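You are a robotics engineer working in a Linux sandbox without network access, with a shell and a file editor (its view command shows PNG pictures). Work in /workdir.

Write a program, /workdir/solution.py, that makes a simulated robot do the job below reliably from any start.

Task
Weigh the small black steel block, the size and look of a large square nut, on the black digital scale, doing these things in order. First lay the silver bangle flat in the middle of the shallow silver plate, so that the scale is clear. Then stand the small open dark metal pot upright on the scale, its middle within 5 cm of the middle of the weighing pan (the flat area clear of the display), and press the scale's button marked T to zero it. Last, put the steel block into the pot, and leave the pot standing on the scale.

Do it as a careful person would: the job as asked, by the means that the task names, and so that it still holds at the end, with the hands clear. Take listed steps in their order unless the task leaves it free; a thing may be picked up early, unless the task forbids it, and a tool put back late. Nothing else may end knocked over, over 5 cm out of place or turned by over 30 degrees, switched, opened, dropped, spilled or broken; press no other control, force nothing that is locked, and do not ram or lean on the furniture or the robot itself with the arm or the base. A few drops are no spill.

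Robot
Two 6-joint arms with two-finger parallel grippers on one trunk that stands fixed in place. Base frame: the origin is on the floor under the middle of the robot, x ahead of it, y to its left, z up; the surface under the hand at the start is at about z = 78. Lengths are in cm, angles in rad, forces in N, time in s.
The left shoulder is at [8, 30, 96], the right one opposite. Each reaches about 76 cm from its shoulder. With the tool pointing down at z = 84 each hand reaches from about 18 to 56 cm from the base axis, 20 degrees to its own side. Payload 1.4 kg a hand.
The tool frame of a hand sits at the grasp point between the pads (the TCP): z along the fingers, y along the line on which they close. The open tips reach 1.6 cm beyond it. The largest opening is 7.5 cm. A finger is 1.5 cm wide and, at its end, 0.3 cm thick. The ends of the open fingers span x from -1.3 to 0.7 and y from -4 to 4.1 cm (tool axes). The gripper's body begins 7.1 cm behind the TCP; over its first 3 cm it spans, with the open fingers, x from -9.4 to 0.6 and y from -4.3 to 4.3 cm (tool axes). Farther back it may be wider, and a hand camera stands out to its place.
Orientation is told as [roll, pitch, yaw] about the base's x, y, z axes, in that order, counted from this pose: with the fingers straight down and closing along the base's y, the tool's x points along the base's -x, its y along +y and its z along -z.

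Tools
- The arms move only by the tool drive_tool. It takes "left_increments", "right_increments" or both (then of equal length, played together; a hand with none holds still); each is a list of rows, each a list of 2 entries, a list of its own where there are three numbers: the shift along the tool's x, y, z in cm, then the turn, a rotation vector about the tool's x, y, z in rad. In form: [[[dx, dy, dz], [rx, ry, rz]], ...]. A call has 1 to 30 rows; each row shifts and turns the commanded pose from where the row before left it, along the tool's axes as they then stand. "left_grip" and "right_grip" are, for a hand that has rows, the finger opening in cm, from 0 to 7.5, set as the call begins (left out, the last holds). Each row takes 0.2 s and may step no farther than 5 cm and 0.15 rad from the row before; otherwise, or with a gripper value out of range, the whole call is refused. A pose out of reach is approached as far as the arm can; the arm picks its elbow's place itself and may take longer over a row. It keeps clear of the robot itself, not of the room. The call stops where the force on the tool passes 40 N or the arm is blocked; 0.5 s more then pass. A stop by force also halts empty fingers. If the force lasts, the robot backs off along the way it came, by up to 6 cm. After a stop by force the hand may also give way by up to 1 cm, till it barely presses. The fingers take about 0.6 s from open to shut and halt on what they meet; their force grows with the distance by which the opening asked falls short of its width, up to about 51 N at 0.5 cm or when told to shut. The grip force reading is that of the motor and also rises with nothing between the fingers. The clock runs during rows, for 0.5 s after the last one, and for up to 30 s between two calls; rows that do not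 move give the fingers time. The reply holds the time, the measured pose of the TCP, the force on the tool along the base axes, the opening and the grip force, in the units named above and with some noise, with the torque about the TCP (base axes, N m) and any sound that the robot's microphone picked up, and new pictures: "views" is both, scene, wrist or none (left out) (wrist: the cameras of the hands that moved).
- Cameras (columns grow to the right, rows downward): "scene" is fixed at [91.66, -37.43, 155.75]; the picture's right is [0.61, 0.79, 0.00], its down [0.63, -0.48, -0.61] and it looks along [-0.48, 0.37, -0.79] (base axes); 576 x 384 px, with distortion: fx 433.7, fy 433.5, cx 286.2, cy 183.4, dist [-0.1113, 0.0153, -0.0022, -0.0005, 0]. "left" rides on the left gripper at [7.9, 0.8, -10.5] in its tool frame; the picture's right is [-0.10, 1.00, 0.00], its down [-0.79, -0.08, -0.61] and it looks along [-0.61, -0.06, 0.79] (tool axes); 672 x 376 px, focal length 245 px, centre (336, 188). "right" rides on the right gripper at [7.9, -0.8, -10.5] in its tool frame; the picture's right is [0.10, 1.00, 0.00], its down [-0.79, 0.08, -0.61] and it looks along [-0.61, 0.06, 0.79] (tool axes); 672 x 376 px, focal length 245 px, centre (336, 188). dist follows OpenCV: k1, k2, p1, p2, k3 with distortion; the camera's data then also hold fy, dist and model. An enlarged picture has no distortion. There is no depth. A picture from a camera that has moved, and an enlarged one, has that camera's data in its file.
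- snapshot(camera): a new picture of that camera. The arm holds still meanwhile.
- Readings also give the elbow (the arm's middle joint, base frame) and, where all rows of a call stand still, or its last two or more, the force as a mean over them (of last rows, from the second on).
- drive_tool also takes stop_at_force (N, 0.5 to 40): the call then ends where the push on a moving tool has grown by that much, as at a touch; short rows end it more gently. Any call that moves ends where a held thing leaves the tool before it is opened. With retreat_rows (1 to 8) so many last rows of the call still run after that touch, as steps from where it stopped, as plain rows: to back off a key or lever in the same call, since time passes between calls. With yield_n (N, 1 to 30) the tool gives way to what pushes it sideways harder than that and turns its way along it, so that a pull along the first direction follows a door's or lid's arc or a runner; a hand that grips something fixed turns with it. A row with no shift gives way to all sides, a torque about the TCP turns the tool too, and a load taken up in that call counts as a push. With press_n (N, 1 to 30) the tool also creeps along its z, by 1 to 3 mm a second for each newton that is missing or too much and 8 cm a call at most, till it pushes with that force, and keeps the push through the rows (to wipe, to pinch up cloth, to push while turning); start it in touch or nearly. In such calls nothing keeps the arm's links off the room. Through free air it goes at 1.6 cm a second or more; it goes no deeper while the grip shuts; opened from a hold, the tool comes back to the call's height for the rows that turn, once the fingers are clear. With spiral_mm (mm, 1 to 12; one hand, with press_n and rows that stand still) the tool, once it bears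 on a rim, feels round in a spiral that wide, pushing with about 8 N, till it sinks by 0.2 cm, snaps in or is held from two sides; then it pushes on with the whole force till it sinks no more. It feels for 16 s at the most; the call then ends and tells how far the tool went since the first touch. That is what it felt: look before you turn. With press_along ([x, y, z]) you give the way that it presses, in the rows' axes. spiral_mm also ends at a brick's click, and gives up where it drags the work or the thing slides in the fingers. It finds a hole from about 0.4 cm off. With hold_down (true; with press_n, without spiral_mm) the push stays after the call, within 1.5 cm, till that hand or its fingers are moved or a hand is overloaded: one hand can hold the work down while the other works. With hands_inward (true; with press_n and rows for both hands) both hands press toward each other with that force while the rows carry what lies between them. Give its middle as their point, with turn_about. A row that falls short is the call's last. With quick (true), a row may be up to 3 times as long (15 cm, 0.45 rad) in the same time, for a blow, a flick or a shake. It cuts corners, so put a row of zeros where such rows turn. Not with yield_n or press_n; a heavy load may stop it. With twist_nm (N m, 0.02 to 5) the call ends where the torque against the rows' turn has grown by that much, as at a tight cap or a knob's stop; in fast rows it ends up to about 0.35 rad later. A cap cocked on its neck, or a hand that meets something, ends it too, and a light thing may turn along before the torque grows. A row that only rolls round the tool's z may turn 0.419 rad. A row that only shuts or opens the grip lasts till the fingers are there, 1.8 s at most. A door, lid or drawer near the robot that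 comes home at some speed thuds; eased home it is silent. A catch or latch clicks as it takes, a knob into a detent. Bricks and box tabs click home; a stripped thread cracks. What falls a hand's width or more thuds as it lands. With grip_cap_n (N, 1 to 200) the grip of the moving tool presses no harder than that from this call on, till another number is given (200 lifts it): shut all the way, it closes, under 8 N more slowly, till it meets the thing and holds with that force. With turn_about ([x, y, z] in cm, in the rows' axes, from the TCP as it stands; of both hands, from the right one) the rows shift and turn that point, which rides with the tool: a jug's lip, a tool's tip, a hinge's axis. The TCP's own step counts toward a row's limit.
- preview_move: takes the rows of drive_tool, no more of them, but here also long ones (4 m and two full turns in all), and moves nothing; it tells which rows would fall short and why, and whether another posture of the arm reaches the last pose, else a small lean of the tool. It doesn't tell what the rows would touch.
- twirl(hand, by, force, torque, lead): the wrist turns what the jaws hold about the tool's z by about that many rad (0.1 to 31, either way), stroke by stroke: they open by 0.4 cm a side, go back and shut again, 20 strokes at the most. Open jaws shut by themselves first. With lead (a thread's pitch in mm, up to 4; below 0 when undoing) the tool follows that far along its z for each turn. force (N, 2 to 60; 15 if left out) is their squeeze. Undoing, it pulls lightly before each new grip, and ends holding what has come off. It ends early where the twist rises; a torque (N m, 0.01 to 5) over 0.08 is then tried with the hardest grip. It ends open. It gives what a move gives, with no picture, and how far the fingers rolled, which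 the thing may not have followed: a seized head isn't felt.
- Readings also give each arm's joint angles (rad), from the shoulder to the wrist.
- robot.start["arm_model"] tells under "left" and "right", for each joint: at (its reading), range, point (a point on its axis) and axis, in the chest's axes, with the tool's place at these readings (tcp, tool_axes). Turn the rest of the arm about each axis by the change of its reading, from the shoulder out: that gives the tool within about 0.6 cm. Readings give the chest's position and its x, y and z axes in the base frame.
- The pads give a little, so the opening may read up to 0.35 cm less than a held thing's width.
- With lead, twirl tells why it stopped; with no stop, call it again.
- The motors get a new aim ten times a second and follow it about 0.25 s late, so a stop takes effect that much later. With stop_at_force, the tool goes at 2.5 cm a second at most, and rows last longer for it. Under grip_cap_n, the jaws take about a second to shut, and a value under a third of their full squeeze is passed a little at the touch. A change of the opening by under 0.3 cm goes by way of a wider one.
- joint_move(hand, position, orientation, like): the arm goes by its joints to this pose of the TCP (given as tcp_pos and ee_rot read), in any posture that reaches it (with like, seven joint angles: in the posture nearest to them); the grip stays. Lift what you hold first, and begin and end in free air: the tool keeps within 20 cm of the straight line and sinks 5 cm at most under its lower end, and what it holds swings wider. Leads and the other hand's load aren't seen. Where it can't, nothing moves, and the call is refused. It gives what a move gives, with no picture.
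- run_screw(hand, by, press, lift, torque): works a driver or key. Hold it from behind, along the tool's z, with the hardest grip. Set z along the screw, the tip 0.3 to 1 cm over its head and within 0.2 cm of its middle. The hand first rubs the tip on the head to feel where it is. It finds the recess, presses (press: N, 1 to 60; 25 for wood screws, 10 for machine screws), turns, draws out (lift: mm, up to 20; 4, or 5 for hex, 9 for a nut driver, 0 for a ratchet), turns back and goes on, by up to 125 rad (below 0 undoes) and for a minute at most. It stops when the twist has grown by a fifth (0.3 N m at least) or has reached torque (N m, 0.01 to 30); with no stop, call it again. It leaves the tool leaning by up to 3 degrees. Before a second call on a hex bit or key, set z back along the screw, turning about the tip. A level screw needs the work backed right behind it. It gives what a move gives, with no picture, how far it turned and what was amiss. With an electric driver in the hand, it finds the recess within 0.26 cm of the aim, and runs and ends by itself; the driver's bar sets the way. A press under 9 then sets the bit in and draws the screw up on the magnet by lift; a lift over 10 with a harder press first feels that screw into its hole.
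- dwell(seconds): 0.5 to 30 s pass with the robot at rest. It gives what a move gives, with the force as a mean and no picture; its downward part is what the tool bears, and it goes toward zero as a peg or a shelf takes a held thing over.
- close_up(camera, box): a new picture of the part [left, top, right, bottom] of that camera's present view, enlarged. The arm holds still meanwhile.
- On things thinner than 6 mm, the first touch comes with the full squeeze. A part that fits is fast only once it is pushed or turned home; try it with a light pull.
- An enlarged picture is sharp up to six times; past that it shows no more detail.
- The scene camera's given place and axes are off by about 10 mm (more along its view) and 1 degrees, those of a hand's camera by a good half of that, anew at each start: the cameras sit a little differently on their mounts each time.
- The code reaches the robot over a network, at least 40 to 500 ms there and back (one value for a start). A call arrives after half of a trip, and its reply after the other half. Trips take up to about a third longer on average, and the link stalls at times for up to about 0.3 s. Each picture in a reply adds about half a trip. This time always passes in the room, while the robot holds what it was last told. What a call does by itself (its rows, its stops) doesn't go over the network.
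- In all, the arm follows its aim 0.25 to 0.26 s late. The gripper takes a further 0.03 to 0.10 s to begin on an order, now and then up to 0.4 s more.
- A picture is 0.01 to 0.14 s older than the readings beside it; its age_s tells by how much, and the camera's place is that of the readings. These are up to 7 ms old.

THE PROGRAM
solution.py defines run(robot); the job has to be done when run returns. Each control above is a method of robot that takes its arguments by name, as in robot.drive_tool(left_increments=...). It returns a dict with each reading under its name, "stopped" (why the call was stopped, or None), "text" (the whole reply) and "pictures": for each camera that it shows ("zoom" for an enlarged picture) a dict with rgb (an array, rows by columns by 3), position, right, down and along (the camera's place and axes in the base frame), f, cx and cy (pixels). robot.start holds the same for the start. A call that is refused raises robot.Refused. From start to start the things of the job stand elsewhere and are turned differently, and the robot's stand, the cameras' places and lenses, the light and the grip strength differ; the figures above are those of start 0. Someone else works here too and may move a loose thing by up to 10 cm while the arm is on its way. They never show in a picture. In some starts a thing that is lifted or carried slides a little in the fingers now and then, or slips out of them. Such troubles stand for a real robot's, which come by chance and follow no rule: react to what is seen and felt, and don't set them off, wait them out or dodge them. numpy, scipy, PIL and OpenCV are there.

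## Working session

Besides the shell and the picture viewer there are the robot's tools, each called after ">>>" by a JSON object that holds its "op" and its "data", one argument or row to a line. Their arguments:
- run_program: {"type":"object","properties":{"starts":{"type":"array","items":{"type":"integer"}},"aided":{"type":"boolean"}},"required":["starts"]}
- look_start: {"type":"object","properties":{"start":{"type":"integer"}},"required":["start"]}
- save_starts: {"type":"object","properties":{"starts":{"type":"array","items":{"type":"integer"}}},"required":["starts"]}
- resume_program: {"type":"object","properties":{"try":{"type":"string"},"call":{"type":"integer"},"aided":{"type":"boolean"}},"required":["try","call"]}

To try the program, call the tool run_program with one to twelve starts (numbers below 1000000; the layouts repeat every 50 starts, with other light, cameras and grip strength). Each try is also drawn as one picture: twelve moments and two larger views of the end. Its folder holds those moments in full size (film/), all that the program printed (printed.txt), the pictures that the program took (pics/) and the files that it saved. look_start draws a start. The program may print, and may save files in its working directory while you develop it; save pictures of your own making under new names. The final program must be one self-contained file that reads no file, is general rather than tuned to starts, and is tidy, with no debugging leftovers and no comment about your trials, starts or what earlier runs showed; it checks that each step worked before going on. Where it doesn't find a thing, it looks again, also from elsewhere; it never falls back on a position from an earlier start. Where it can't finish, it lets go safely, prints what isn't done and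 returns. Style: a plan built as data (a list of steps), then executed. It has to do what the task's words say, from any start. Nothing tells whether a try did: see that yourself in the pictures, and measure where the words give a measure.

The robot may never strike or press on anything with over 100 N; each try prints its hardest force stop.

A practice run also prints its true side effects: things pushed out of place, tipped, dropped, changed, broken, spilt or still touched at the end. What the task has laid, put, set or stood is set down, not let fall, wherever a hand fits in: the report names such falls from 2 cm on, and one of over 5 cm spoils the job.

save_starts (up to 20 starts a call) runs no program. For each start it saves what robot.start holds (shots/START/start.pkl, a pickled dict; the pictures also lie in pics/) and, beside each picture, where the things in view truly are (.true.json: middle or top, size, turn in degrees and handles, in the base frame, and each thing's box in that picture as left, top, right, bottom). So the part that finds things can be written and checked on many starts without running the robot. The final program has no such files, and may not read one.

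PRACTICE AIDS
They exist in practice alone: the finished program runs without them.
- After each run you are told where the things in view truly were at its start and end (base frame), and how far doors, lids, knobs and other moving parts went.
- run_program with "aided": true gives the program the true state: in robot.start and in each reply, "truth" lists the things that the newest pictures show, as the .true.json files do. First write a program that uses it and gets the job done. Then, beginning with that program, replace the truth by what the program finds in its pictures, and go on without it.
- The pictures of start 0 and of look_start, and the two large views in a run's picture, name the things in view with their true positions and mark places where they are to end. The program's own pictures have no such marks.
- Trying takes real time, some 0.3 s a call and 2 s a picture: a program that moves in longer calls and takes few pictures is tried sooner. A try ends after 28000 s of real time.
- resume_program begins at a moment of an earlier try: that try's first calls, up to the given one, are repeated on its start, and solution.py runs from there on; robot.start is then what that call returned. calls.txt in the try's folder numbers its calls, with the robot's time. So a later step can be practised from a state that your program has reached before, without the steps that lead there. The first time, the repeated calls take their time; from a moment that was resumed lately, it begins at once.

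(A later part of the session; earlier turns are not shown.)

```bash
cd /workdir && cat src/c_arm.py
```

```text
# ---------------------------------------------------------------------------------------------
# Moving
# ---------------------------------------------------------------------------------------------

def hand_turn(heading, tilt):
    """Tool axes: the fingers tilted forward about their closing line, then turned to a heading."""
    return Rotation.from_euler("yz", np.stack([-tilt, heading], -1)).as_matrix() @ FINGERS_DOWN


GRIPPER_BODY = np.column_stack(grid([-9.4, 1.5], [-6.5, 6.5], [-5.6, -9.0]))


def hand_points(opening):
    """Points on the fingers and under the camera, in the tool frame."""
    depths = [1.6, 0.8, 0.0, -0.8, -2.0, -3.0, -4.1, -5.6]
    back, front, thick = (np.interp(depths, FINGER_CUTS[::-1, 0], FINGER_CUTS[::-1, k])
                          for k in (1, 2, 3))
    fingers = [[x, side * (opening / 2 + t), z] for z, b, f, t in zip(depths, back, front, thick)
               for x in (b, (b + f) / 2, f) for side in (-1, 1)]
    camera = CAMERA_IN_TOOL + CAMERA_BULK * unit(np.array(
        [[0, 0, 1], [1, 0, 1], [1, 0, 0], [0.5, 1, 0.5], [0.5, -1, 0.5]], float))
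    return np.vstack([fingers, camera])


def eased(poses, step):
    """Poses along a path, at most a step apart, closer at both ends so that the arm won't swing."""
    legs = [max(np.linalg.norm(b.p - a.p), 25 * np.linalg.norm(rotvec(a.R.T @ b.R)), 1e-6)
            for a, b in zip(poses, poses[1:])]
    ends = np.cumsum([0.0] + legs)
    done = 0.0
    while done < ends[-1]:
        done = min(done + min(step, 0.3 + 0.8 * done, 0.1 + 0.3 * (ends[-1] - done)), ends[-1])
        leg = np.searchsorted(ends, done) - 1
        yield poses[leg].toward(poses[leg + 1], (done - ends[leg]) / legs[leg])


class Arm:
    """One arm. Its pose is the reading, corrected by what its camera has seen of the level bench."""

    def __init__(self, robot, side):
        self.robot, self.side = robot, side
        self.sign = 1.0 if side == "left" else -1.0
        model = robot.start["arm_model"][side]
        self.limits = np.array(model["range"])
        self.base = np.array(robot.start["chest position"]) + [*model["point"][0][:2], 0.0]
        self.skew = np.eye(3)        # true tool axes in the tool axes as read
        self.rise = 0.0              # true height less the height as read
        self.camera = None           # the camera in the tool frame, once measured
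        self.levelled = False
        self.load = None             # the thing in the fingers
        self.heard = []
        self.take(robot.start)
        self.aim = self.read         # the commanded pose, as the robot counts it
        self.opening = WIDE_OPEN

    def take(self, reply):
        angles = reply[self.side + "_ee_rot"]
        self.read = Pose(np.array(reply[self.side + "_tcp_pos"], float),
                         Rotation.from_euler("xyz", angles).as_matrix() @ FINGERS_DOWN)
        self.width = reply[self.side + "_grip_width"]
        self.heard.append(reply.get("heard", ""))

    @property
    def pose(self):
        return Pose(self.read.p + self.rise * UP, self.read.R @ self.skew)

    def as_read(self, pose):
        return Pose(pose.p - self.rise * UP, pose.R @ self.skew.T)

    def bearing(self, point):
        return np.arctan2(point[1] - self.base[1], point[0] - self.base[0])

    def crossing(self, point):
        """Cost of reaching across in front of the trunk."""
        return (max(-self.sign * self.bearing(point) - 0.5, 0.0) / 0.45) ** 2

    def clearance(self, p, R, points):
        """How far points of the tool frame stay from the trunk's shelf and the arm's shoulder."""
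        placed = (p - self.base)[..., None, :] + points @ np.swapaxes(R, -1, -2)
        return np.minimum((placed[..., ::2] - SHELF_EDGE).max(-1),
                          apart(placed, [0, 0]) - SHOULDER_RADIUS).min(-1)

    def strain(self, p, R):
        """Cost of tool poses: 0 with room all round, 1 near a limit or the trunk, large out of reach."""
        R = R @ self.skew.T
        wrist = p + R @ WRIST_IN_TOOL - self.base
        outward = unit(wrist * [1, 1, 0])
        pitch = np.arctan2((R[..., 2] * outward).sum(-1), R[..., 2, 2]) % (2 * np.pi)
        out = (wrist * outward).sum(-1) - SHOULDER_OFFSET - WRIST_LINK * np.sin(pitch)
        up = wrist[..., 2] - WRIST_LINK * np.cos(pitch)
        span = np.hypot(out, up)
        bend = np.arccos(np.clip((span ** 2 - UPPER_ARM ** 2 - FOREARM ** 2)
                                 / (2 * UPPER_ARM * FOREARM), -1, 1))
        shoulder = np.arctan2(out, up) - np.arctan2(FOREARM * np.sin(bend),
                                                    UPPER_ARM + FOREARM * np.cos(bend))
        elbow = bend + FOREARM_CRANK
        unrolled = np.cos(pitch)[..., None] * outward - np.sin(pitch)[..., None] * UP
        roll = np.arctan2((R[..., 1] * unrolled).sum(-1), (R[..., 0] * unrolled).sum(-1))
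        room = [(UPPER_ARM + FOREARM - span) / 10.0, self.clearance(p, R, HAND_CORNERS) / 10.0]
        for joint, angle in ((1, shoulder), (3, elbow), (4, pitch - shoulder - elbow), (6, roll)):
            room.append(np.minimum(angle - self.limits[joint, 0], self.limits[joint, 1] - angle))
        room = np.min(room, axis=0)
        return np.clip(1 - room / 0.25, 0, None) ** 2 * 1.5 + 100 * np.clip(0.04 - room, 0, None)

    def rows(self, aims):
        return [[a.to_local(b.p).tolist(), rotvec(a.R.T @ b.R).tolist()]
                for a, b in zip([self.aim, *aims], aims)]

    def can_reach(self, *poses):
        rows = self.rows([self.as_read(pose) for pose in poses])
        return "would fall short" not in self.robot.preview_move(**{self.side + "_increments": rows})["text"]

    def call(self, aims, **options):
        """One call through poses as read. Raises Setback if the arm is stopped or falls short."""
        reply = self.robot.drive_tool(**{self.side + "_increments": self.rows(aims)}, **options)
        self.take(reply)
        trouble = reply["stopped"] or ("out of reach" if "out of reach" in reply["text"] else None)
        self.aim = self.read if trouble else aims[-1]
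        if trouble:
            raise Setback(f"{self.side} arm: {trouble}")
        return reply

    def drive(self, aims, step):
        path = list(eased([self.aim, *aims], step))
        for first in range(0, len(path), 30):
            self.call(path[first:first + 30])

    def grip(self, opening):
        self.opening = float(np.clip(opening, 0.0, WIDE_OPEN))
        self.call([self.aim] * 4, **{self.side + "_grip": self.opening})

    def picture(self):
        return self.call([self.aim], views="wrist")["pictures"][self.side]

    def nudge(self, shift):
        self.drive([self.aim.shifted(shift)], 0.2)

    def follow(self, poses, step):
        """Move through poses, aiming as much higher as the arm hangs under its command now."""
        sag = max(self.aim.p[2] - self.read.p[2], 0.0)
        self.drive([self.as_read(pose).shifted(sag * UP) for pose in poses], step)

    def steer(self, goal, within=0.25):
        """Move to a nearby pose in free air, adding what the soft joints lag by to their command."""
        wanted = self.as_read(goal)
        for _ in range(8):
            self.drive([Pose(self.aim.p + wanted.p - self.read.p, wanted.R @ self.read.R.T @ self.aim.R)], 1.5)
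            left = np.linalg.norm(wanted.p - self.read.p)
            if left < within or np.linalg.norm(self.aim.p - self.read.p) > 4.5:
                break
        if left > 1.2:
            raise Setback(f"the {self.side} arm stays short of its goal")

    def feel(self, goal, beyond, way=-UP):
        """Creep along a line to the goal and a little beyond. True if the hand met something."""
        play, push = JOINT_PLAY * max(apart(goal.p, self.base), 25.0), 0.0
        while (goal.p - self.pose.p) @ way > 0.15 - beyond:
            before, miss = self.read.p, goal.p - self.pose.p
            self.nudge(0.3 * way + (0.4 if push <= 0 else 0.0) * (miss - (miss @ way) * way))
            push = (self.aim.p - self.read.p) @ way - play
            if push > (0.4 if (self.read.p - before) @ way < 0.15 else 0.9):
                self.nudge(-push * way)
                return True
        return False

    def back_off(self, way, distance):
        """Draw back from a touch until the hand has really moved that far."""
        start = self.read.p
        for _ in range(12):
            if (self.read.p - start) @ way < distance - 0.1:
                self.nudge(0.25 * way)


def crowding(things, p, R, opening):
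    """Cost of tool poses by how far the hand would reach into things."""
    points = p[..., None, :] + hand_points(opening) @ np.swapaxes(R, -1, -2)
    return sum(weight * np.clip(surface_height(things, points, margin) - points[..., 2] - 0.15,
                                0, None).max(-1) for margin, weight in ((0.2, 4.0), (0.8, 0.7)))


def route(things, start, goal, points, clearance):
    """Poses from start to goal on which the points (tool frame) stay clear above all things."""
    count = int(np.ceil(max(apart(start.p, goal.p) / 2.0,
                            np.linalg.norm(rotvec(start.R.T @ goal.R)) / 0.11, 1)))
    poses = [start.toward(goal, k / count) for k in range(count + 1)]
    lifts = []
    for pose in poses:
        placed = pose.to_world(points)
        lifts.append(max((surface_height(things, placed, 2.0) + clearance - placed[:, 2]).max(), 0))
    index = np.arange(count + 1)
    lifts = (np.array(lifts) - 1.5 * np.clip(np.abs(index[:, None] - index) - 1, 0, None)).max(1)
    return [pose.shifted(lift * UP) for pose, lift in zip(poses, lifts)] + [goal]
```

```bash
cd /workdir && cat src/d_job.py
```

```text
# ---------------------------------------------------------------------------------------------
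# Knowing where things are
# ---------------------------------------------------------------------------------------------

@dataclass
class Hold:
    """How the fingers meet a thing."""
    opening: float           # while approaching
    tilt: float              # preferred tilt of the fingers
    pad: tuple               # the tool point that goes over the grasp
    tip_height: float        # of the fingertips over the thing's foot
    hover: float             # height over the grasp from which the last look is taken
    offcentre: float = 0.0   # of the grasp, along the closing line
    widths: tuple = ()       # range of the opening with the thing well held
    slack: float = 0.0       # how far the fingers open to let go
    body: np.ndarray = None  # points on the thing


HOLDS = {
    "bangle": Hold(2.8, 0.15, (-0.1, 0.0, 1.2), 0.0, 2.2, BANGLE_RADIUS, (0.3, 1.2), 1.3, BANGLE_BODY),
    "pot": Hold(WIDE_OPEN, 0.3, (-0.4, 0.0, 0.3), 2.0, 4.2, 0.0, (6.1, 7.0), 1.5, POT_BODY),
    "block": Hold(4.4, 0.3, (-0.1, 0.0, 1.2), 0.0, 2.8, 0.0, (1.3, 2.6), 0.45, BLOCK_BODY),
    "button": Hold(0.0, 0.1, (0.0, 0.0, FINGER_TIP), 0.0, 1.8),
}
BLOCK_GRIP_HEIGHT = 0.7      # the block is held high, so that it reaches deep into the pot
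POT_REACH = 3.3              # how deep the fingers go into the pot before they near its rim
TILTS = np.radians(np.arange(0.0, 51.0, 3.0))
HEADINGS = np.radians(np.arange(-105.0, 106.0, 7.5))
SEARCH_POSTS = ((35.0, 15.0), (55.0, 20.0), (45.0, -5.0), (35.0, -25.0), (55.0, -30.0), (30.0, 35.0))


def hand_place(hold, point, R, side):
    """Where the TCP is when hands with these axes meet a thing whose foot is at the point."""
    lowest = FINGER_TIP * -R[:, 2, 2] + 0.6 * np.abs(R[:, 2, 0])
    return (point - (R @ hold.pad) * [1, 1, 0] + np.multiply.outer(lowest + hold.tip_height, UP)
            + side[:, None] * hold.offcentre * R[..., 1])


class Bench:
    """The things on the bench, and the cameras and arms that find them."""

    def __init__(self, robot):
        self.robot = robot
        self.arms = [Arm(robot, side) for side in ("left", "right")]
        self.things = {}
        self.scene_error = np.zeros(3)       # of the fixed camera, as told by the hands' cameras
        self.scene = View(robot.start["pictures"]["scene"])

    def others(self, *names):
        return {name: pose for name, pose in self.things.items() if name not in names}

    # Moves between the things.

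    def travel(self, arm, goal):
        """Move the empty hand over all things to the goal."""
        arm.follow(route(self.things, arm.pose, goal, hand_points(arm.opening), 3.5), 3.5)

    def park(self, arm, heading=0.0, tilt=0.0):
        goal = Pose(arm.base * [1, 1, 0] + [16.0, 4.0 * arm.sign, TABLE_Z + 22.0],
                    hand_turn(np.array(heading * arm.sign), np.array(tilt)))
        if np.linalg.norm(goal.p - arm.pose.p) > 3.0 or np.abs(goal.R - arm.pose.R).max() > 0.15:
            self.travel(arm, goal)

    def viewpoint(self, arm, point, distance):
        """The cost and the pose of a hand that points at a place from this distance or more."""
        tilt, back = grid(TILTS, [distance, distance + 5.0, distance + 10.0, distance + 16.0])
        R = hand_turn(np.full_like(tilt, arm.bearing(point)), tilt)
        p = point - back[:, None] * R[..., 2]
        cost = arm.strain(p, R) + arm.crossing(point) + (tilt / 0.5) ** 2 + 0.2 * (back - distance)
        return cost.min(), Pose(p[cost.argmin()], R[cost.argmin()])

    # The fixed camera.

    def scene_view(self, point=None):
        """A new picture of the whole scene, or an enlarged one round a point."""
        if point is None:
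            view = View(self.robot.snapshot(camera="scene")["pictures"]["scene"])
        else:
            whole = np.array(self.scene.grey.shape[::-1])
            half = whole / 2 * min(self.scene.pixels_per_cm(point) / DETAIL, 1.0)
            middle = np.clip(self.scene.project(point + self.scene_error), half, whole - half)
            box = [int(edge) for edge in np.r_[middle - half, middle + half]]
            view = View(self.robot.close_up(camera="scene", box=box)["pictures"]["zoom"])
        view.eye = view.eye.shifted(-self.scene_error)
        return view

    def scene_guesses(self, name):
        """Places at which a thing may be: where it was, then what looks like it on the bench."""
        if name in self.things:
            yield self.things[name].p
        tried = []
        for rough in search(self.scene_view(), name, self.things, BENCH_MIDDLE, BENCH_RADIUS, count=8):
            if rough.merit > 0.8 * SHAPES[name].enough and all(apart(rough.pose.p, p) > 3.0 for p in tried):
                tried.append(rough.pose.p)
                yield rough.pose.p

    def spot(self, name):
        """Look for a thing with the fixed camera. The scale's size also corrects the camera's height."""
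        doubt = Doubt(1.5) if name == "scale" else Doubt()
        for guess in islice(self.scene_guesses(name), 4):
            match = best_match(self.scene_view(guess), name, self.things, guess, NEARBY, doubt)
            if match:
                self.things[name] = match.pose
                self.scene_error[2] += match.lift
                return True
        return False

    # The hands' cameras.

    def measure_mount(self, arm):
        """Find where the camera sits on the hand, from the sight of its own fingertips."""
        arm.grip(WIDE_OPEN)
        spots = spots_around(np.zeros(3), 2.0, FINGERS.grid, np.arange(-2.0, 2.1, FINGERS.grid))
        results = []
        for heading, tilt in ((0.0, 0.3), (0.0, 0.0), (-0.4, 0.45), (0.3, 0.45), (-0.4, 0.15)):
            self.park(arm, heading, tilt)
            view = View(arm.picture())
            view.eye = arm.read.inverse @ view.eye
            results += [(match.merit, match.apparent.inverse @ view.eye) for match in
                        (fit(view, FINGERS, guess, 0.0, False, Doubt(5.0, FINGERS.slant))
                         for guess in scan(view, FINGERS, spots, False, 3))]
            merit, camera = max(results, key=lambda result: result[0])
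            if merit > FINGERS.enough:
                break
        arm.camera = camera

    @staticmethod
    def hand_view(arm, picture):
        """A picture from the hand, with the hand and its load hidden."""
        bodies = [finger_corners(arm.width, side, SEEN_FINGER_CUTS) for side in (-1, 1)] + [GRIPPER_BODY]
        if arm.load and arm.load.name != "bangle":
            bodies.append(arm.load.points)
        return View(picture, arm.pose @ arm.camera).without(*(arm.pose.to_world(body) for body in bodies))

    def measure(self, arm, picture, name, around, radius, height_doubt):
        """Find a thing in a hand's picture. Since it stands level, it also corrects the hand's pose."""
        doubt = Doubt(height_doubt, SHAPES[name].slant, arm.pose.p)
        match = best_match(self.hand_view(arm, picture), name, self.things, around, radius, doubt)
        if match:
            self.things[name] = match.pose
            arm.rise -= match.lift
            arm.skew = arm.read.R.T @ turn(-match.slant) @ arm.pose.R
        return bool(match)

    def sight(self, arm, name, around=None, radius=13.0):
        """Measure a thing with the hand's camera, after the support that it was last seen on."""
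        around = self.things[name].p if around is None else around
        picture, height_doubt = arm.picture(), 0.3 if name == "block" else 0.8
        for support in self.others(name).keys() & SHAPES[name].supports:
            under = self.things[support]
            if (surface_height({support: under}, around) > TABLE_Z
                    and self.measure(arm, picture, support, under.p, radius, 0.8)):
                height_doubt = 0.25
        return self.measure(arm, picture, name, around, radius, height_doubt)

    def prepare(self, arm):
        """Before an arm's first work: measure its camera's mount, and level it on the scale."""
        if arm.camera is None:
            self.measure_mount(arm)
        if arm.levelled or "scale" not in self.things:
            return
        before = self.things["scale"].p
        for distance in (11.0, 17.0):
            self.travel(arm, self.viewpoint(arm, before + SCALE_HEIGHT * UP, distance)[1])
            arm.levelled = arm.levelled or self.sight(arm, "scale")
            if arm.levelled:
                break
        else:
            raise Setback(f"the {arm.side} hand does not see the scale")
        shift = self.things["scale"].p - before
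        if not self.scene_error[:2].any() and np.linalg.norm(shift) < 6.0:
            self.scene_error -= shift
            self.things.update({name: pose.shifted(shift) for name, pose in self.others("scale").items()})

    def look_over(self, name, point, distance, radius):
        """Look for a thing round a point with the hand that gets there more easily."""
        arm = min(self.arms, key=lambda arm: self.viewpoint(arm, point, distance)[0])
        self.prepare(arm)
        goal = self.viewpoint(arm, point, distance)[1]
        if not arm.can_reach(goal):
            return False
        self.travel(arm, goal)
        found = self.sight(arm, name, point, radius) or self.spot(name)
        self.park(arm)
        return found

    def locate(self, name):
        """Find a thing with the fixed camera, or else with the hands from place to place."""
        if self.spot(name):
            return
        if name in self.things and self.look_over(name, self.things[name].p, 11.0, 15.0):
            return
        self.things.pop(name, None)
        if not any(self.look_over(name, np.array([*post, TABLE_Z]), 18.0, 22.0) for post in SEARCH_POSTS):
            raise Lost(f"the {name} is nowhere to be seen")

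    def display_is_zero(self, arm=None):
        """Read the display, by the hand's camera if an arm is given. None if it cannot be read."""
        scale = self.things["scale"]
        view = self.hand_view(arm, arm.picture()) if arm else self.scene_view(scale.p)
        match = best_match(view, "scale", self.things, scale.p, 4.0, Doubt(0.8, SHAPES["scale"].slant))
        return match and shows_zero(view, match.apparent)


# ---------------------------------------------------------------------------------------------
# Handling
# ---------------------------------------------------------------------------------------------

@dataclass
class Load:
    name: str
    seat: Pose               # in the tool frame
    tilt: float              # of the fingers at the grasp
    origin: np.ndarray       # where it was taken from

    @property
    def points(self):
        return self.seat.to_world(HOLDS[self.name].body)


@dataclass
class Stance:
    cost: float
    pose: Pose
    tilt: float


class Job(Bench):
    def __init__(self, robot):
        super().__init__(robot)
        self.zeroed = False
        self.block_is_in = False

    def target(self, name):
        """The point at which a thing is to end, or at which the button is pressed."""
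        support, point = {"bangle": ("plate", WELL_FLOOR * UP), "pot": ("scale", PAN_MIDDLE),
                          "button": ("scale", BUTTON_TOP), "block": ("pot", POT_FLOOR * UP)}[name]
        return self.things[support].to_world(point)

    # Choosing poses.

    def stances(self, arm, name, point, near=None, load=None):
        """Ways to meet a thing at a point, or to leave a load there, the best first."""
        hold = HOLDS[name]
        sides = (-1.0, 1.0) if hold.offcentre and not load else (1.0,)
        if name == "block" and not load:
            side, tilt, quarter, askew = grid(sides, TILTS, np.arange(4), [-0.2, 0.0, 0.2])
            heading = self.things[name].yaw + quarter * np.pi / 2 + askew
            swing = (heading - arm.bearing(point) + np.pi) % (2 * np.pi) - np.pi
            cost = 0.3 * swing ** 2 + 0.4 * (quarter % 2) + 5.0 * np.abs(askew)
        else:
            side, tilt, swing = grid(sides, [load.tilt] if load else TILTS, HEADINGS)
            cost = 0.3 * swing ** 2
        R = hand_turn(arm.bearing(point) + swing, tilt)
        p = point - R @ load.seat.p if load else hand_place(hold, point, R, side)
        cost += (((tilt - hold.tilt) / 0.5) ** 2 + arm.crossing(point) + arm.strain(p, R)
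                 + arm.strain(p + (hold.hover + 2.0) * UP, R) + 3.0 * (arm.clearance(p, R, SIGHT_LINE) < 0.5)
                 + crowding(self.others(name), p, R, hold.opening))
        if near:
            cost += 0.5 * np.abs(R - near.R).max((1, 2)) + 0.1 * apart(p, near.p)
        return [Stance(cost[k], Pose(p[k], R[k]), tilt[k]) for k in np.argsort(cost)]

    def entries(self, arm):
        """Ways to hold the fingertips in the middle of the pot's mouth."""
        mouth = self.things["pot"].p + POT_HEIGHT * UP
        tilt, swing = grid(TILTS[3:14], HEADINGS)
        R = hand_turn(arm.bearing(mouth) + swing, tilt)
        p = mouth - FINGER_TIP * R[..., 2]
        cost = (0.3 * swing ** 2 + ((tilt - np.arcsin(FINGER_MIDLINE[0])) / 0.2) ** 2 + arm.crossing(mouth)
                + sum(arm.strain(p + depth * R @ FINGER_MIDLINE, R) for depth in (-4.0, 4.0)))
        return [Stance(cost[k], Pose(p[k], R[k]), tilt[k]) for k in np.argsort(cost)]

    def placings(self, arm, load, near=None):
        """Ways to leave a load at its target, the best first."""
        if load.name == "block":
            return self.entries(arm)
        return self.stances(arm, load.name, self.target(load.name), near, load)

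    def grasps(self, arm, name, near=None):
        """Grasps, the best first, each counted together with the placing that it allows."""
        thing, options = self.things[name], {}
        for grasp in self.stances(arm, name, thing.p, near):
            load = Load(name, grasp.pose.inverse @ thing, grasp.tilt, thing.p)
            kind = grasp.tilt, round(load.seat.p[1])
            if kind not in options:
                options[kind] = replace(grasp, cost=grasp.cost + self.placings(arm, load)[0].cost)
        return sorted(options.values(), key=lambda grasp: grasp.cost)

    @staticmethod
    def reachable(arm, stances):
        """The first of the stances at which the robot itself says that the arm can come down."""
        for stance in stances[:3] + stances[3:30:4]:
            if arm.can_reach(stance.pose.shifted(6.0 * UP), stance.pose):
                return stance
        raise Setback(f"the {arm.side} arm cannot get there")

    def choose_arm(self, options):
        """The arm with the best of the options (arm -> stances), or else the other one."""
        first, second = sorted(self.arms, key=lambda arm: options(arm)[0].cost)
        try:
            self.reachable(first, options(first))
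        except Setback:
            return second
        return first

    # Taking and leaving.

    def approach(self, arm, name, hold, options):
        """Come to hover over a stance, looking at the thing from afar and then from close by.

        Where these looks miss it, a look from higher up tells whether it has moved or is just hidden.
        """
        self.prepare(arm)
        arm.grip(hold.opening)
        stance, close, hidden = self.reachable(arm, options(arm)), False, False
        for _ in range(8):
            if close:
                arm.steer(stance.pose.shifted(hold.hover * UP))
            else:
                self.travel(arm, stance.pose.shifted((hold.hover - 1.0) * UP - 5.5 * stance.pose.R[:, 2]))
            if not self.sight(arm, name) and not hidden:
                expected = self.things[name].p
                self.travel(arm, self.viewpoint(arm, expected, 16.0)[1])
                if not self.sight(arm, name, radius=20.0):
                    raise Setback(f"the {name} is not where it was")
                hidden = apart(self.things[name].p, expected) < 1.5
                stance, close = self.reachable(arm, options(arm)), False
                continue
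            before, stance = stance.pose, self.reachable(arm, options(arm, stance.pose))
            settled = apart(before.p, stance.pose.p) < 1.5 and np.abs(before.R - stance.pose.R).max() < 0.3
            if close and settled:
                arm.steer(stance.pose.shifted(hold.hover * UP))
                return stance
            close = settled
        raise Setback(f"the {name} does not keep its place")

    def look_between_fingers(self, arm, name):
        self.measure(arm, arm.picture(), name, self.things[name].p, 2.0, 0.15)

    def pick(self, arm, name):
        hold = HOLDS[name]
        grasp = self.approach(arm, name, hold, lambda arm, near=None: self.grasps(arm, name, near))
        touched = arm.feel(grasp.pose, 0.0 if hold.tip_height else 1.8)
        if arm.pose.p[2] > grasp.pose.p[2] + 1.6:
            raise Setback(f"the fingers landed on the {name}")
        if touched and not hold.tip_height:
            arm.rise += grasp.pose.p[2] - arm.pose.p[2]
        if name == "block":
            aimed_at = self.things[name].p
            arm.steer(grasp.pose.shifted(BLOCK_GRIP_HEIGHT * UP), 0.2)
            self.look_between_fingers(arm, name)
            arm.steer(grasp.pose.shifted(self.things[name].p - aimed_at + BLOCK_GRIP_HEIGHT * UP), 0.2)
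        arm.grip(0.0)
        if not hold.widths[0] < arm.width < hold.widths[1]:
            arm.grip(hold.opening)
            raise Setback(f"the fingers did not close well on the {name}")
        if name != "block":
            self.look_between_fingers(arm, name)
        arm.load = Load(name, arm.pose.inverse @ self.things[name], grasp.tilt, self.things[name].p)

    def haul(self, arm, goal):
        """Carry the load low over the things to the goal, in legs that allow for the arm's sag."""
        points = np.vstack([hand_points(arm.width), arm.load.points])
        poses = route(self.others(arm.load.name), arm.pose, goal, points, 1.6)
        arm.steer(poses[0], 0.6)
        for first in range(1, len(poses), 7):
            arm.follow(poses[first:first + 7], 2.0)
        self.check_load(arm)

    @staticmethod
    def check_load(arm):
        if arm.width < HOLDS[arm.load.name].widths[0]:
            raise Setback(f"the {arm.load.name} has slipped from the fingers")

    def bring(self, arm, support):
        """Carry the load to its target and measure the support there. Returns the placing."""
        load = arm.load
        place = self.reachable(arm, self.placings(arm, load))
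        for _ in range(4):
            self.haul(arm, place.pose.shifted(2.6 * UP))
            if not self.sight(arm, support) and not self.spot(support):
                raise Setback(f"the {support} is not where it was")
            if load.name == "block" and not self.is_placed("pot", POT_LEEWAY):
                raise Setback("the pot has left the middle of the pan")
            before, place = place.pose, self.reachable(arm, self.placings(arm, load, place.pose))
            if apart(before.p, place.pose.p) < 1.5:
                return place.pose
        raise Setback(f"the {support} does not keep its place")

    def release(self, arm, way=UP):
        """Let go, from a little farther back if the fingers are hemmed in, and draw them away."""
        self.check_load(arm)
        hold = HOLDS[arm.load.name]
        opening = min(arm.width + hold.slack, WIDE_OPEN)
        for _ in range(3):
            arm.grip(opening)
            if arm.width > opening - 0.2:
                break
            arm.grip(0.0)
            arm.back_off(way, 0.4)
        else:
            raise Setback("the fingers have no room to open")
        arm.load = None
        arm.drive([arm.aim.shifted((hold.hover + 3.0) * way)], 1.2)

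    def set_down(self, arm, goal):
        name = arm.load.name
        arm.steer(goal.shifted(2.0 * UP))
        if not arm.feel(goal, 2.0):
            raise Setback(f"the {name} met no ground")
        self.things[name] = Pose(arm.pose.to_world(arm.load.seat.p))
        self.things[name].p[2] = surface_height(self.others(name), self.things[name].p)
        self.release(arm)

    def lower_into_pot(self, arm, entry):
        """Take the block as deep as the fingers fit with room to open, and let go there."""
        way = entry.R @ FINGER_MIDLINE
        arm.steer(entry.shifted(-2.0 * way))
        touched = arm.feel(entry.shifted(POT_REACH * way), 0.0, way)
        if (arm.pose.p - entry.p) @ way < 1.8:
            raise Setback("the fingers caught on the pot's rim")
        if touched:
            arm.back_off(-way, 0.4)
        self.release(arm, -way)
        self.block_is_in = True

    def clear_hand(self, arm):
        """Put back what the hand still holds, and take the hand away."""
        load = arm.load
        if load and arm.width > 0.2:
            try:
                goal = self.reachable(arm, self.stances(arm, load.name, load.origin, load=load)).pose
                self.haul(arm, goal.shifted(2.6 * UP))
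                self.set_down(arm, goal)
            except Setback:
                if arm.width > 0.2:
                    arm.feel(Pose(arm.pose.p * [1, 1, 0] + TABLE_Z * UP), 0.0)
                    arm.grip(arm.width + HOLDS[load.name].slack)
        arm.load = None
        self.park(arm)

    # The steps' actions and checks.

    def carry(self, step):
        arm = self.choose_arm(lambda arm: self.grasps(arm, step.thing))
        self.pick(arm, step.thing)
        if step.thing == "pot" and not self.block_is_in:
            self.zeroed = False
        goal = self.bring(arm, step.support)
        if step.thing == "block":
            self.lower_into_pot(arm, goal)
        else:
            self.set_down(arm, goal)

    def press(self, step):
        def presses(arm, near=None):
            return self.stances(arm, step.thing, self.target(step.thing), near)

        arm = self.choose_arm(presses)
        button = self.approach(arm, step.support, HOLDS[step.thing], presses).pose
        arm.heard.clear()
        arm.feel(button, 1.5)
        if "click" not in arm.heard:
            arm.nudge(-1.4 * UP)
        arm.drive([arm.as_read(button).shifted(UP - 6.0 * button.R[:, 2])], 1.5)
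        self.robot.dwell(seconds=3.0)
        for reader in (arm, None):
            self.zeroed = self.display_is_zero(reader)
            if self.zeroed is not None:
                return
            self.park(arm)
        self.zeroed = "click" in arm.heard

    def is_placed(self, name, leeway):
        return apart(self.things[name].p, self.target(name)) < leeway

    def rests_on_support(self, step, leeway):
        return self.is_placed(step.thing, leeway)

    def is_zeroed(self, step, leeway):
        return self.zeroed

    def is_weighed(self, step, leeway):
        return self.block_is_in

    def survey(self):
        """Find all things anew. A block that the scale feels and that isn't on the pan is in the pot."""
        for name in ("scale", "plate", "pot", "bangle"):
            self.locate(name)
        if self.block_is_in:
            self.things.pop("block", None)
            self.block_is_in = not self.display_is_zero()
        if self.block_is_in or self.spot("block"):
            return
        if self.zeroed and self.is_placed("pot", POT_LEEWAY) and self.display_is_zero() is False:
            self.things["block"] = Pose(self.target("pot"))
            self.block_is_in = not self.look_over("block", self.target("pot"), 16.0, 14.0)
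        else:
            self.locate("block")


# ---------------------------------------------------------------------------------------------
# The plan
# ---------------------------------------------------------------------------------------------

@dataclass(frozen=True)
class Step:
    words: str
    thing: str
    support: str
    action: Callable
    check: Callable
    aim: float = 0.0         # greatest distance from the target at which the step counts as done
    leeway: float = 0.0      # the same, once the next step has begun


POT_LEEWAY = 4.0
ATTEMPTS = 6

PLAN = [
    Step("lay the bangle flat in the middle of the plate", "bangle", "plate",
         Job.carry, Job.rests_on_support, 1.0, 1.8),
    Step("stand the pot on the middle of the weighing pan", "pot", "scale",
         Job.carry, Job.rests_on_support, 2.5, POT_LEEWAY),
    Step("press T to zero the scale", "button", "scale", Job.press, Job.is_zeroed),
    Step("put the steel block into the pot", "block", "pot", Job.carry, Job.is_weighed),
]


def run(robot):
    """Carry out the first step that does not hold, and look again, until all of them hold."""
    job, attempts, done = Job(robot), Counter(), []
    step = PLAN[0]
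    while True:
        try:
            for arm in job.arms:
                job.clear_hand(arm)
            job.survey()
            done = [each for each in PLAN if each.check(job, each, each.leeway if each in done else each.aim)]
            step = next((each for each in PLAN if each not in done), None)
            if step is None:
                print("Done: the block is in the pot on the zeroed scale.")
                return
            if attempts[step] >= ATTEMPTS:
                break
            attempts[step] += 1
            print(f"Step: {step.words}")
            step.action(job, step)
        except (Setback, robot.Refused) as setback:
            print(f"Setback: {setback}")
            attempts["setbacks"] += ATTEMPTS if isinstance(setback, Lost) else 1
            if attempts["setbacks"] >= 3 * ATTEMPTS:
                break
    print("Not done: " + "; ".join(each.words for each in PLAN if each not in done))
```

```bash
cd /workdir && cat dev/sum.sh dev/exp3.py dev/spy.py dev/trace.py dev/quiet.py dev/seen.py
```

```text
#!/bin/bash
# sum.sh RUN [pattern]
for d in $(ls -d /workdir/runs/$(printf %03d $1)_* | sort -V); do echo "== $(basename $d) $(tail -1 $d/out.txt) steps $(grep -c ^Step $d/out.txt) miss $(grep -c MISS $d/out.txt) $(grep -E '^Done|^Not' $d/out.txt | cut -c1-60)"; grep -E "Setback|stop|reach|Error|thud${2:+|$2}" $d/out.txt | cut -c1-130 | head -${3:-8}; done
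# ---- dev: drop each thing once on its way
import random as _random
_DROP={'things':('bangle','pot','block')}
_follow=Arm.follow
def _fo(a,poses,step):
    job=_S['job']
    if 'rng' not in _DROP:
        _DROP['rng']=g=_random.Random(int(job.scene.grey.sum())+_DROP.get('seed',0));_DROP['f']={n:g.uniform(*r) for n,r in {'bangle':(.15,.9),'pot':(.2,.85),'block':(.62,.88)}.items() if n in _DROP['things']}
    if a.load and a.load.name in _DROP['f']:
        n=a.load.name;o,t=a.load.origin,job.target(n)
        for k,p in enumerate(poses):
            if apart(p.to_world(a.load.seat.p),o)>=_DROP['f'][n]*apart(o,t):
                f=_DROP['f'].pop(n);_follow(a,poses[:k+1],step);a.grip(a.width+1.2);a.drive([a.aim.shifted(5*UP)],1.5);a.grip(0.0)
                job.scene_view();print('DROPPED',n,'%.2f'%f,'at',_T.get(n),'tilt',_T.get(n+'t'),'scale-local',job.things['scale'].to_local(_T.get(n)))
                raise Setback('injected slip')
    _follow(a,poses,step)
Arm.follow=_fo
import pickle
class Spy:
    def __init__(s,robot):
        s.r=robot;s.start=robot.start;s.Refused=robot.Refused;s.log=[];s.tag='start';s.last=robot.start;s.note('start',{},robot.start)
    def note(s,name,k,r):
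        e={a:b for a,b in r.items() if a not in('pictures',)}
        e['pictures']={c:{**p,'rgb':cv2.imencode('.png',p['rgb'])[1]} for c,p in (r.get('pictures') or {}).items()}
        if 'time_s' in r and 'left_tcp_pos' in r: s.last=r
        s.log.append(dict(call=name,args=k,tag=s.tag,reply=e,state={a:b for a,b in s.last.items() if a.startswith(('left_','right_','time'))}))
        if r.get('stopped'): print('  [stop %d]'%(len(s.log)-1),r['stopped'])
        for l in r['text'].split('\n'):
            if 'out of reach' in l or 'sound' in l or 'heard' in l: print('  [%d]'%(len(s.log)-1),l)
    def __getattr__(s,name):
        def f(**k):
            r=getattr(s.r,name)(**k);s.note(name,k,r);return r
        return f
    def save(s): pickle.dump(s.log,open('log.pkl','wb'))


# ---- dev tracing (not part of the final program)
import traceback, time as _time
np.set_printoptions(precision=2, suppress=True, linewidth=200)
_NAMES={'scale':'scale','bangle':'silver bangle','plate':'silver offering plate','pot':'punch pot','block':'steel die block'}
_HALF={'scale':.9,'bangle':.42,'plate':.8,'pot':2.75,'block':.8}
_T={};_S={}
def _truth(r):
    T={t['name']:t for t in r.get('truth') or []}
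    for n,m in _NAMES.items():
        if m in T:
            t=T[m];P=np.array(t['centre'])-_HALF[n]*UP
            a=_S.get('job') and [a for a in _S['job'].arms if a.load and a.load.name==n]
            if n in _T and not a and (np.linalg.norm(P-_T[n])>.3 or t['tilt']>4) and (_T.get(n+'t')!=t['tilt'] or np.linalg.norm(P-_T[n])>.3): print('   true',n,_T[n],'->',P,'tilt',t['tilt'])
            _T[n]=P;_T[n+'t']=t['tilt']
_note=Spy.note
def _n(s,name,k,r): _note(s,name,k,r);_truth(r)
Spy.note=_n
_search=search
def search(view,name,things,around,radius,doubt=Doubt(),count=3):
    t=_time.process_time();M=_search(view,name,things,around,radius,doubt,count);spy=_S['spy']
    i=max(k for k,e in enumerate(spy.log) if e['reply']['pictures'])
    spy.log[i].setdefault('seen',[]).append(dict(name=name,eye=(view.eye.p,view.eye.R),hidden=cv2.imencode('.png',view.hidden)[1],things={k:(v.p,v.R) for k,v in things.items()},around=around,radius=radius,doubt=(doubt.height,doubt.slant,doubt.pivot),best=M and (M[0].apparent.p,M[0].apparent.R,M[0].merit),true=dict(_T)))
    if not M: print('  [%d] %s nothing'%(i,name));return M
    m=M[0];o=max([q.merit for q in M if apart(q.pose.p,m.pose.p)>.8]+[0])
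    print('  [%d] %-6s %-6s m%.2f v%.2f n%.2f'%(i,list(spy.log[i]['reply']['pictures'])[0],name,m.merit,m.visible,o),'err' if name in _T else 'at',(m.pose.p-_T.get(name,0)),('lift %.2f slant %s'%(m.lift,np.degrees(m.slant[:2]).round(1))) if doubt.pivot is not None else '','MISS' if m.merit<SHAPES[name].enough else '')
    return M
_feel=Arm.feel
def _f(a,goal,beyond,way=-UP):
    r=_feel(a,goal,beyond,way);print('  [%d] feel'%(len(_S['spy'].log)-1),r,a.pose.p-goal.p,'rise %.2f'%a.rise);return r
Arm.feel=_f
_grip=Arm.grip
def _g(a,o):
    _grip(a,o)
    if o==0 and a.width>.1: print('  [%d] grip'%(len(_S['spy'].log)-1),a.side,a.width,'tilt %.0f'%np.degrees(np.pi-a.pose.tilt),'r %.0f'%apart(a.pose.p,a.base))
Arm.grip=_g
_mm=Bench.measure_mount
def _m(b,a):
    n=len(_S['spy'].log);_mm(b,a);print('  mount',a.side,a.camera.p,'calls',len(_S['spy'].log)-n)
Bench.measure_mount=_m
_sz=shows_zero
def shows_zero(v,s):
    r=_sz(v,s);print('  zero?',r);return r
_init=Job.__init__
def _i(j,r): _init(j,r);_S['job']=j
Job.__init__=_i
_run=run
def run(robot):
    spy=_S['spy']=Spy(robot)
    try: _run(spy)
    except Exception: print(traceback.format_exc())
    finally: print('calls',len(spy.log),'time',spy.last.get('time_s'));spy.save()
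import builtins
_OUT=open('out.txt','w')
def print(*a,**k): builtins.print(*a,file=_OUT,flush=True)
from env import *
# seen.py RUN:idx,idx ...   [re] -> overlay of logged best match (or re-run with the present code)
def rebuild(e,k=-1):
    s=e['seen'][k];p=pic(e);v=View(p);v.eye=Pose(*s['eye']);v.hidden=cv2.imdecode(s['hidden'],0)
    return p,v,s,{n:Pose(*q) for n,q in s['things'].items()}
def rundir(r):
    a,b=r.split('_');return 'runs/%03d_start%s'%(int(a),b)
if __name__=='__main__':
    ims=[];re='re' in sys.argv;full='full' in sys.argv
    for a in sys.argv[1:]:
        if ':' not in a: continue
        r,idx=a.split(':');L=load(rundir(r))
        for i in map(int,idx.split(',')):
            if 'seen' not in L[i]: ims.append((pic(L[i])['rgb'],f'{r}:{i}'));continue
            p,v,s,things=rebuild(L[i]);n=s['name']
            if re:
                m=search(v,n,things,s['around'],s['radius'],Doubt(*s['doubt']))[0];P=m.apparent;mer=m.merit;print(r,i,n,'%.2f'%mer,m.pose.p-s['true'].get(n,0),'%.2f'%m.lift)
            else: P=Pose(*s['best'][:2]);mer=s['best'][2]
            dark=n not in('scale','plate') and abs(P.p[2]-79.8)<.9
            ims.append((overlay(p['rgb'],v,[(n,P,dark)],pad=14,box=(0,0,*p['rgb'].shape[1::-1]) if full else None),f'{r}:{i} {mer:.2f}'))
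    c=3 if len(ims)<=9 and full else 6
    montage(ims,'dev/w.png',c,1500//c)
```

```bash
cd /workdir && dev/sum.sh 14 DROPPED 30 | cut -c1-200
```

```text
== 014_start100 calls 408 time 518.7 steps 7 miss 18 Done: the block is in the pot on the zeroed scale.
DROPPED bangle 0.86 at [62.8  16.3  78.78] tilt 7 scale-local [14.83 22.92  0.78]
Setback: injected slip
DROPPED pot 0.35 at [ 52.4  -27.1   77.95] tilt 0 scale-local [  5.22 -20.32  -0.05]
Setback: injected slip
DROPPED block 0.75 at [47.9 -0.7 80.1] tilt 90 scale-local [0.59 5.83 2.1 ]
Setback: injected slip
== 014_start102 calls 336 time 540.2 steps 7 miss 17 Done: the block is in the pot on the zeroed scale.
DROPPED bangle 0.41 at [41.2   8.3  77.88] tilt 0 scale-local [ 4.57 13.62 -0.12]
Setback: injected slip
DROPPED pot 0.57 at [ 41.1  -11.6   79.75] tilt 0 scale-local [ 4.66 -6.04  1.75]
Setback: injected slip
DROPPED block 0.82 at [39.1 -5.6 80.5] tilt 90 scale-local [ 3.   -0.35  2.5 ]
Setback: injected slip
Setback: the block is not where it was
== 014_start103 calls 125 time 216.6 steps 6 miss 21 Not done: lay the bangle flat in the middle of the plate; st
DROPPED bangle 0.80 at [64.1  -0.4  78.88] tilt 10 scale-local [15.74 20.91  0.88]
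Setback: injected slip
Setback: the bangle is not where it was
Setback: the bangle is not where it was
Setback: the bangle is not where it was
Setback: the bangle is not where it was
Setback: the bangle is not where it was
== 014_start106 calls 553 time 820.4 steps 9 miss 33 Done: the block is in the pot on the zeroed scale.
DROPPED bangle 0.37 at [53.8   8.5  77.88] tilt 0 scale-local [ 2.78 13.12 -0.12]
Setback: injected slip
DROPPED pot 0.74 at [ 50.2  -10.1   79.75] tilt 0 scale-local [ 0.74 -4.98  1.75]
Setback: injected slip
Setback: the scale is not where it was
Setback: the scale is not where it was
Setback: the scale is not where it was
DROPPED block 0.81 at [47.3 -2.7 80. ] tilt 90 scale-local [-2.64  2.46  2.  ]
Setback: injected slip
== 014_start107 calls 405 time 577.2 steps 7 miss 30 Done: the block is in the pot on the zeroed scale.
DROPPED bangle 0.30 at [41.7  15.7  78.88] tilt 20 scale-local [ 3.39 11.26  0.88]
Setback: injected slip
  [stop 165] stopped in row 9 (right hand): the held thing left the tool; the commanded pose is now the measured one
Setback: right arm: stopped in row 9 (right hand): the held thing left the tool; the commanded pose is now the measured one
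DROPPED block 0.71 at [42.4 15.7 78.3] tilt 90 scale-local [ 4.36 11.06  0.3 ]
Setback: injected slip
== 014_start110 calls 445 time 632.3 steps 8 miss 25 Done: the block is in the pot on the zeroed scale.
DROPPED bangle 0.35 at [50.5  -2.   77.88] tilt 0 scale-local [ 3.77 12.85 -0.12]
Setback: injected slip
DROPPED pot 0.28 at [ 43.1  -29.    77.95] tilt 0 scale-local [ -3.41 -16.36  -0.05]
Setback: injected slip
  [stop 211] stopped in row 10 (right hand): the held thing left the tool; the commanded pose is now the measured one
Setback: right arm: stopped in row 10 (right hand): the held thing left the tool; the commanded pose is now the measured one
DROPPED block 0.68 at [44.5 -6.9 80.1] tilt 90 scale-local [-2.24  7.94  2.1 ]
Setback: injected slip
Setback: the fingers did not close well on the block
== 014_start114 calls 375 time 521.5 steps 8 miss 49 Not done: stand the pot on the middle of the weighing pan; p
DROPPED bangle 0.33 at [43.   11.9  77.88] tilt 0 scale-local [ 2.82 11.82 -0.12]
Setback: injected slip
DROPPED pot 0.51 at [ 40.3  -10.3   79.15] tilt 30 scale-local [  0.52 -11.16   1.15]
Setback: injected slip
Setback: the fingers landed on the pot
Setback: the fingers landed on the pot
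Setback: the fingers landed on the pot
Setback: the fingers landed on the pot
Setback: the fingers landed on the pot
== 014_start118 calls 234 time 324.8 steps 8 miss 22 Not done: stand the pot on the middle of the weighing pan; p
DROPPED bangle 0.56 at [48.6  18.2  77.88] tilt 0 scale-local [ 6.18 19.19 -0.12]
Setback: injected slip
DROPPED pot 0.28 at [54.5  -4.1  79.05] tilt 27 scale-local [13.28 -5.95  1.05]
Setback: injected slip
Setback: the pot is not where it was
Setback: the pot is not where it was
Setback: the pot is not where it was
Setback: the pot is not where it was
Setback: the pot is not where it was
```

```bash
cd /workdir && grep -n -B14 -A12 "stop 165" runs/014_start107/out.txt | cut -c1-170; echo ......; grep -n -B14 -A12 "stop 211" runs/014_start110/out.txt | cut -c1-170; cat runs/014_start107/printed.txt | head -30; ls runs/014_start107
```

```text
49-  [118] feel True [0.16 0.08 0.17] rise 0.15
50-  [122] zoom   scale  m0.91 v1.00 n0.79 err [-0.19 -0.43  0.  ]  
51-  [123] zoom   plate  m0.90 v1.00 n0.33 err [-0.67 -0.44  0.  ]  
52-  [124] zoom   pot    m0.71 v1.00 n0.53 err [ 0.14 -0.35  0.05]  
53-  [125] zoom   bangle m0.75 v1.00 n0.29 err [-0.78 -0.24  0.12]  
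54-  [126] zoom   block  m0.87 v1.00 n0.59 err [-0.36 -0.41  0.  ]  
55-Step: stand the pot on the middle of the weighing pan
56-  mount right [  7.91  -0.8  -10.15] calls 3
57-  [132] right  scale  m0.95 v0.88 n0.35 err [-0.2  -0.07  0.  ] lift -0.04 slant [1.1 1.3] 
58-  [136] right  pot    m0.85 v1.00 n0.63 err [-0.05 -0.24  0.05] lift 0.13 slant [-0.1  0.2] 
59-  [140] right  pot    m0.85 v1.00 n0.44 err [-0.06 -0.16  0.05] lift -0.09 slant [0.  0.2] 
60-  [158] feel False [0.08 0.   0.11] rise 0.00
61-  [159] grip right 6.43 tilt 18 r 41
62-  [160] right  pot    m0.85 v0.57 n0.22 err [-0.07 -0.18 -0.05] lift 0.00 slant [ 0.1 -0.1] 
63:  [stop 165] stopped in row 9 (right hand): the held thing left the tool; the commanded pose is now the measured one
64-Setback: right arm: stopped in row 9 (right hand): the held thing left the tool; the commanded pose is now the measured one
65-  [167] zoom   scale  m0.92 v1.00 n0.39 err [-0.2  -0.42  0.  ]  
66-  [168] zoom   plate  m0.91 v1.00 n0.36 err [-0.67 -0.44  0.  ]  
67-  [169] zoom   pot    m0.73 v1.00 n0.64 err [ 0.11 -0.34  0.05]  
68-  [170] zoom   bangle m0.75 v1.00 n0.00 err [-0.76 -0.25  0.12]  
69-  [171] zoom   block  m0.86 v1.00 n0.57 err [-0.36 -0.41  0.  ]  
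70-Step: stand the pot on the middle of the weighing pan
71-  [176] right  pot    m0.79 v1.00 n0.47 err [-0.03 -0.02  0.05] lift 0.05 slant [-0.   0.2] 
72-  [176] right  pot    m0.79 v1.00 n0.47 err [-0.02 -0.02  0.05] lift 0.04 slant [0.  0.2] 
73-  [180] right  pot    m0.76 v1.00 n0.59 err [-0.1   0.01  0.05] lift -0.04 slant [-0.1 -0.2] 
74-  [180] right  pot    m0.76 v1.00 n0.59 err [-0.1   0.01  0.05] lift -0.04 slant [-0.1 -0.2] 
75-  [200] feel False [ 0.01 -0.01  0.02] rise -0.01
......
62-  [170] scene  pot    m0.95 v1.00 n0.64 err [-0.48 -1.26  0.05]  
63-  [171] zoom   pot    m0.83 v1.00 n0.27 err [-0.54 -1.29  0.05]  
64-  [172] zoom   bangle m0.89 v1.00 n0.00 err [-0.14 -0.82  0.12]  
65-  [173] zoom   block  m0.95 v1.00 n0.54 err [-0.13 -0.74  0.  ]  
66-Step: stand the pot on the middle of the weighing pan
67-  [178] right  pot    m0.79 v1.00 n0.30 err [ 0.34 -0.02  0.05] lift -0.08 slant [0.7 0.1] 
68-  [178] right  pot    m0.79 v1.00 n0.30 err [ 0.34 -0.02  0.05] lift -0.08 slant [0.7 0.1] 
69-  [181] right  pot    m0.77 v1.00 n0.27 err [0.29 0.07 0.05] lift 0.00 slant [0.2 0. ] 
70-  [181] right  pot    m0.77 v1.00 n0.28 err [0.29 0.07 0.05] lift 0.00 slant [0.2 0. ] 
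71-  [185] right  pot    m0.73 v1.00 n0.29 err [0.18 0.1  0.05] lift 0.07 slant [-0.3 -0.2] 
72-  [185] right  pot    m0.73 v1.00 n0.27 err [0.17 0.1  0.05] lift 0.08 slant [-0.3 -0.2] 
73-  [205] feel False [0.01 0.06 0.05] rise -0.51
74-  [206] grip right 6.42 tilt 19 r 37
75-  [207] right  pot    m0.71 v0.56 n0.00 err [0.16 0.15 0.05] lift 0.01 slant [-0.1 -0.1] 
76:  [stop 211] stopped in row 10 (right hand): the held thing left the tool; the commanded pose is now the measured one
77-Setback: right arm: stopped in row 10 (right hand): the held thing left the tool; the commanded pose is now the measured one
78-  [213] zoom   scale  m0.92 v1.00 n0.43 err [-0.34 -1.14  0.  ]  
79-  [214] zoom   plate  m0.95 v1.00 n0.31 err [-0.01 -0.79  0.  ]  
80-  [215] zoom   pot    m0.78 v1.00 n0.29 err [-0.58 -1.16  0.05]  
81-  [216] zoom   bangle m0.89 v1.00 n0.00 err [-0.14 -0.82  0.12]  
82-  [217] zoom   block  m0.95 v1.00 n0.54 err [-0.12 -0.74  0.  ]  
83-Step: stand the pot on the middle of the weighing pan
84-  [222] right  pot    m0.65 v1.00 n0.23 err [0.44 0.15 0.05] lift -0.39 slant [ 0.1 -0.2] 
85-  [222] right  pot    m0.65 v1.00 n0.33 err [0.44 0.15 0.05] lift -0.39 slant [ 0.1 -0.2] 
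86-  [225] right  pot    m0.63 v1.00 n0.32 err [0.47 0.25 0.05] lift -0.08 slant [ 0.2 -0.4] 
87-  [225] right  pot    m0.63 v1.00 n0.31 err [0.47 0.25 0.05] lift -0.08 slant [ 0.2 -0.4] 
88-  [229] right  pot    m0.64 v1.00 n0.29 err [0.43 0.33 0.05] lift 0.21 slant [ 0.4 -0.4] 
calls.txt
film
film.png
log.pkl
out.txt
pics
printed.txt
solution.py
```

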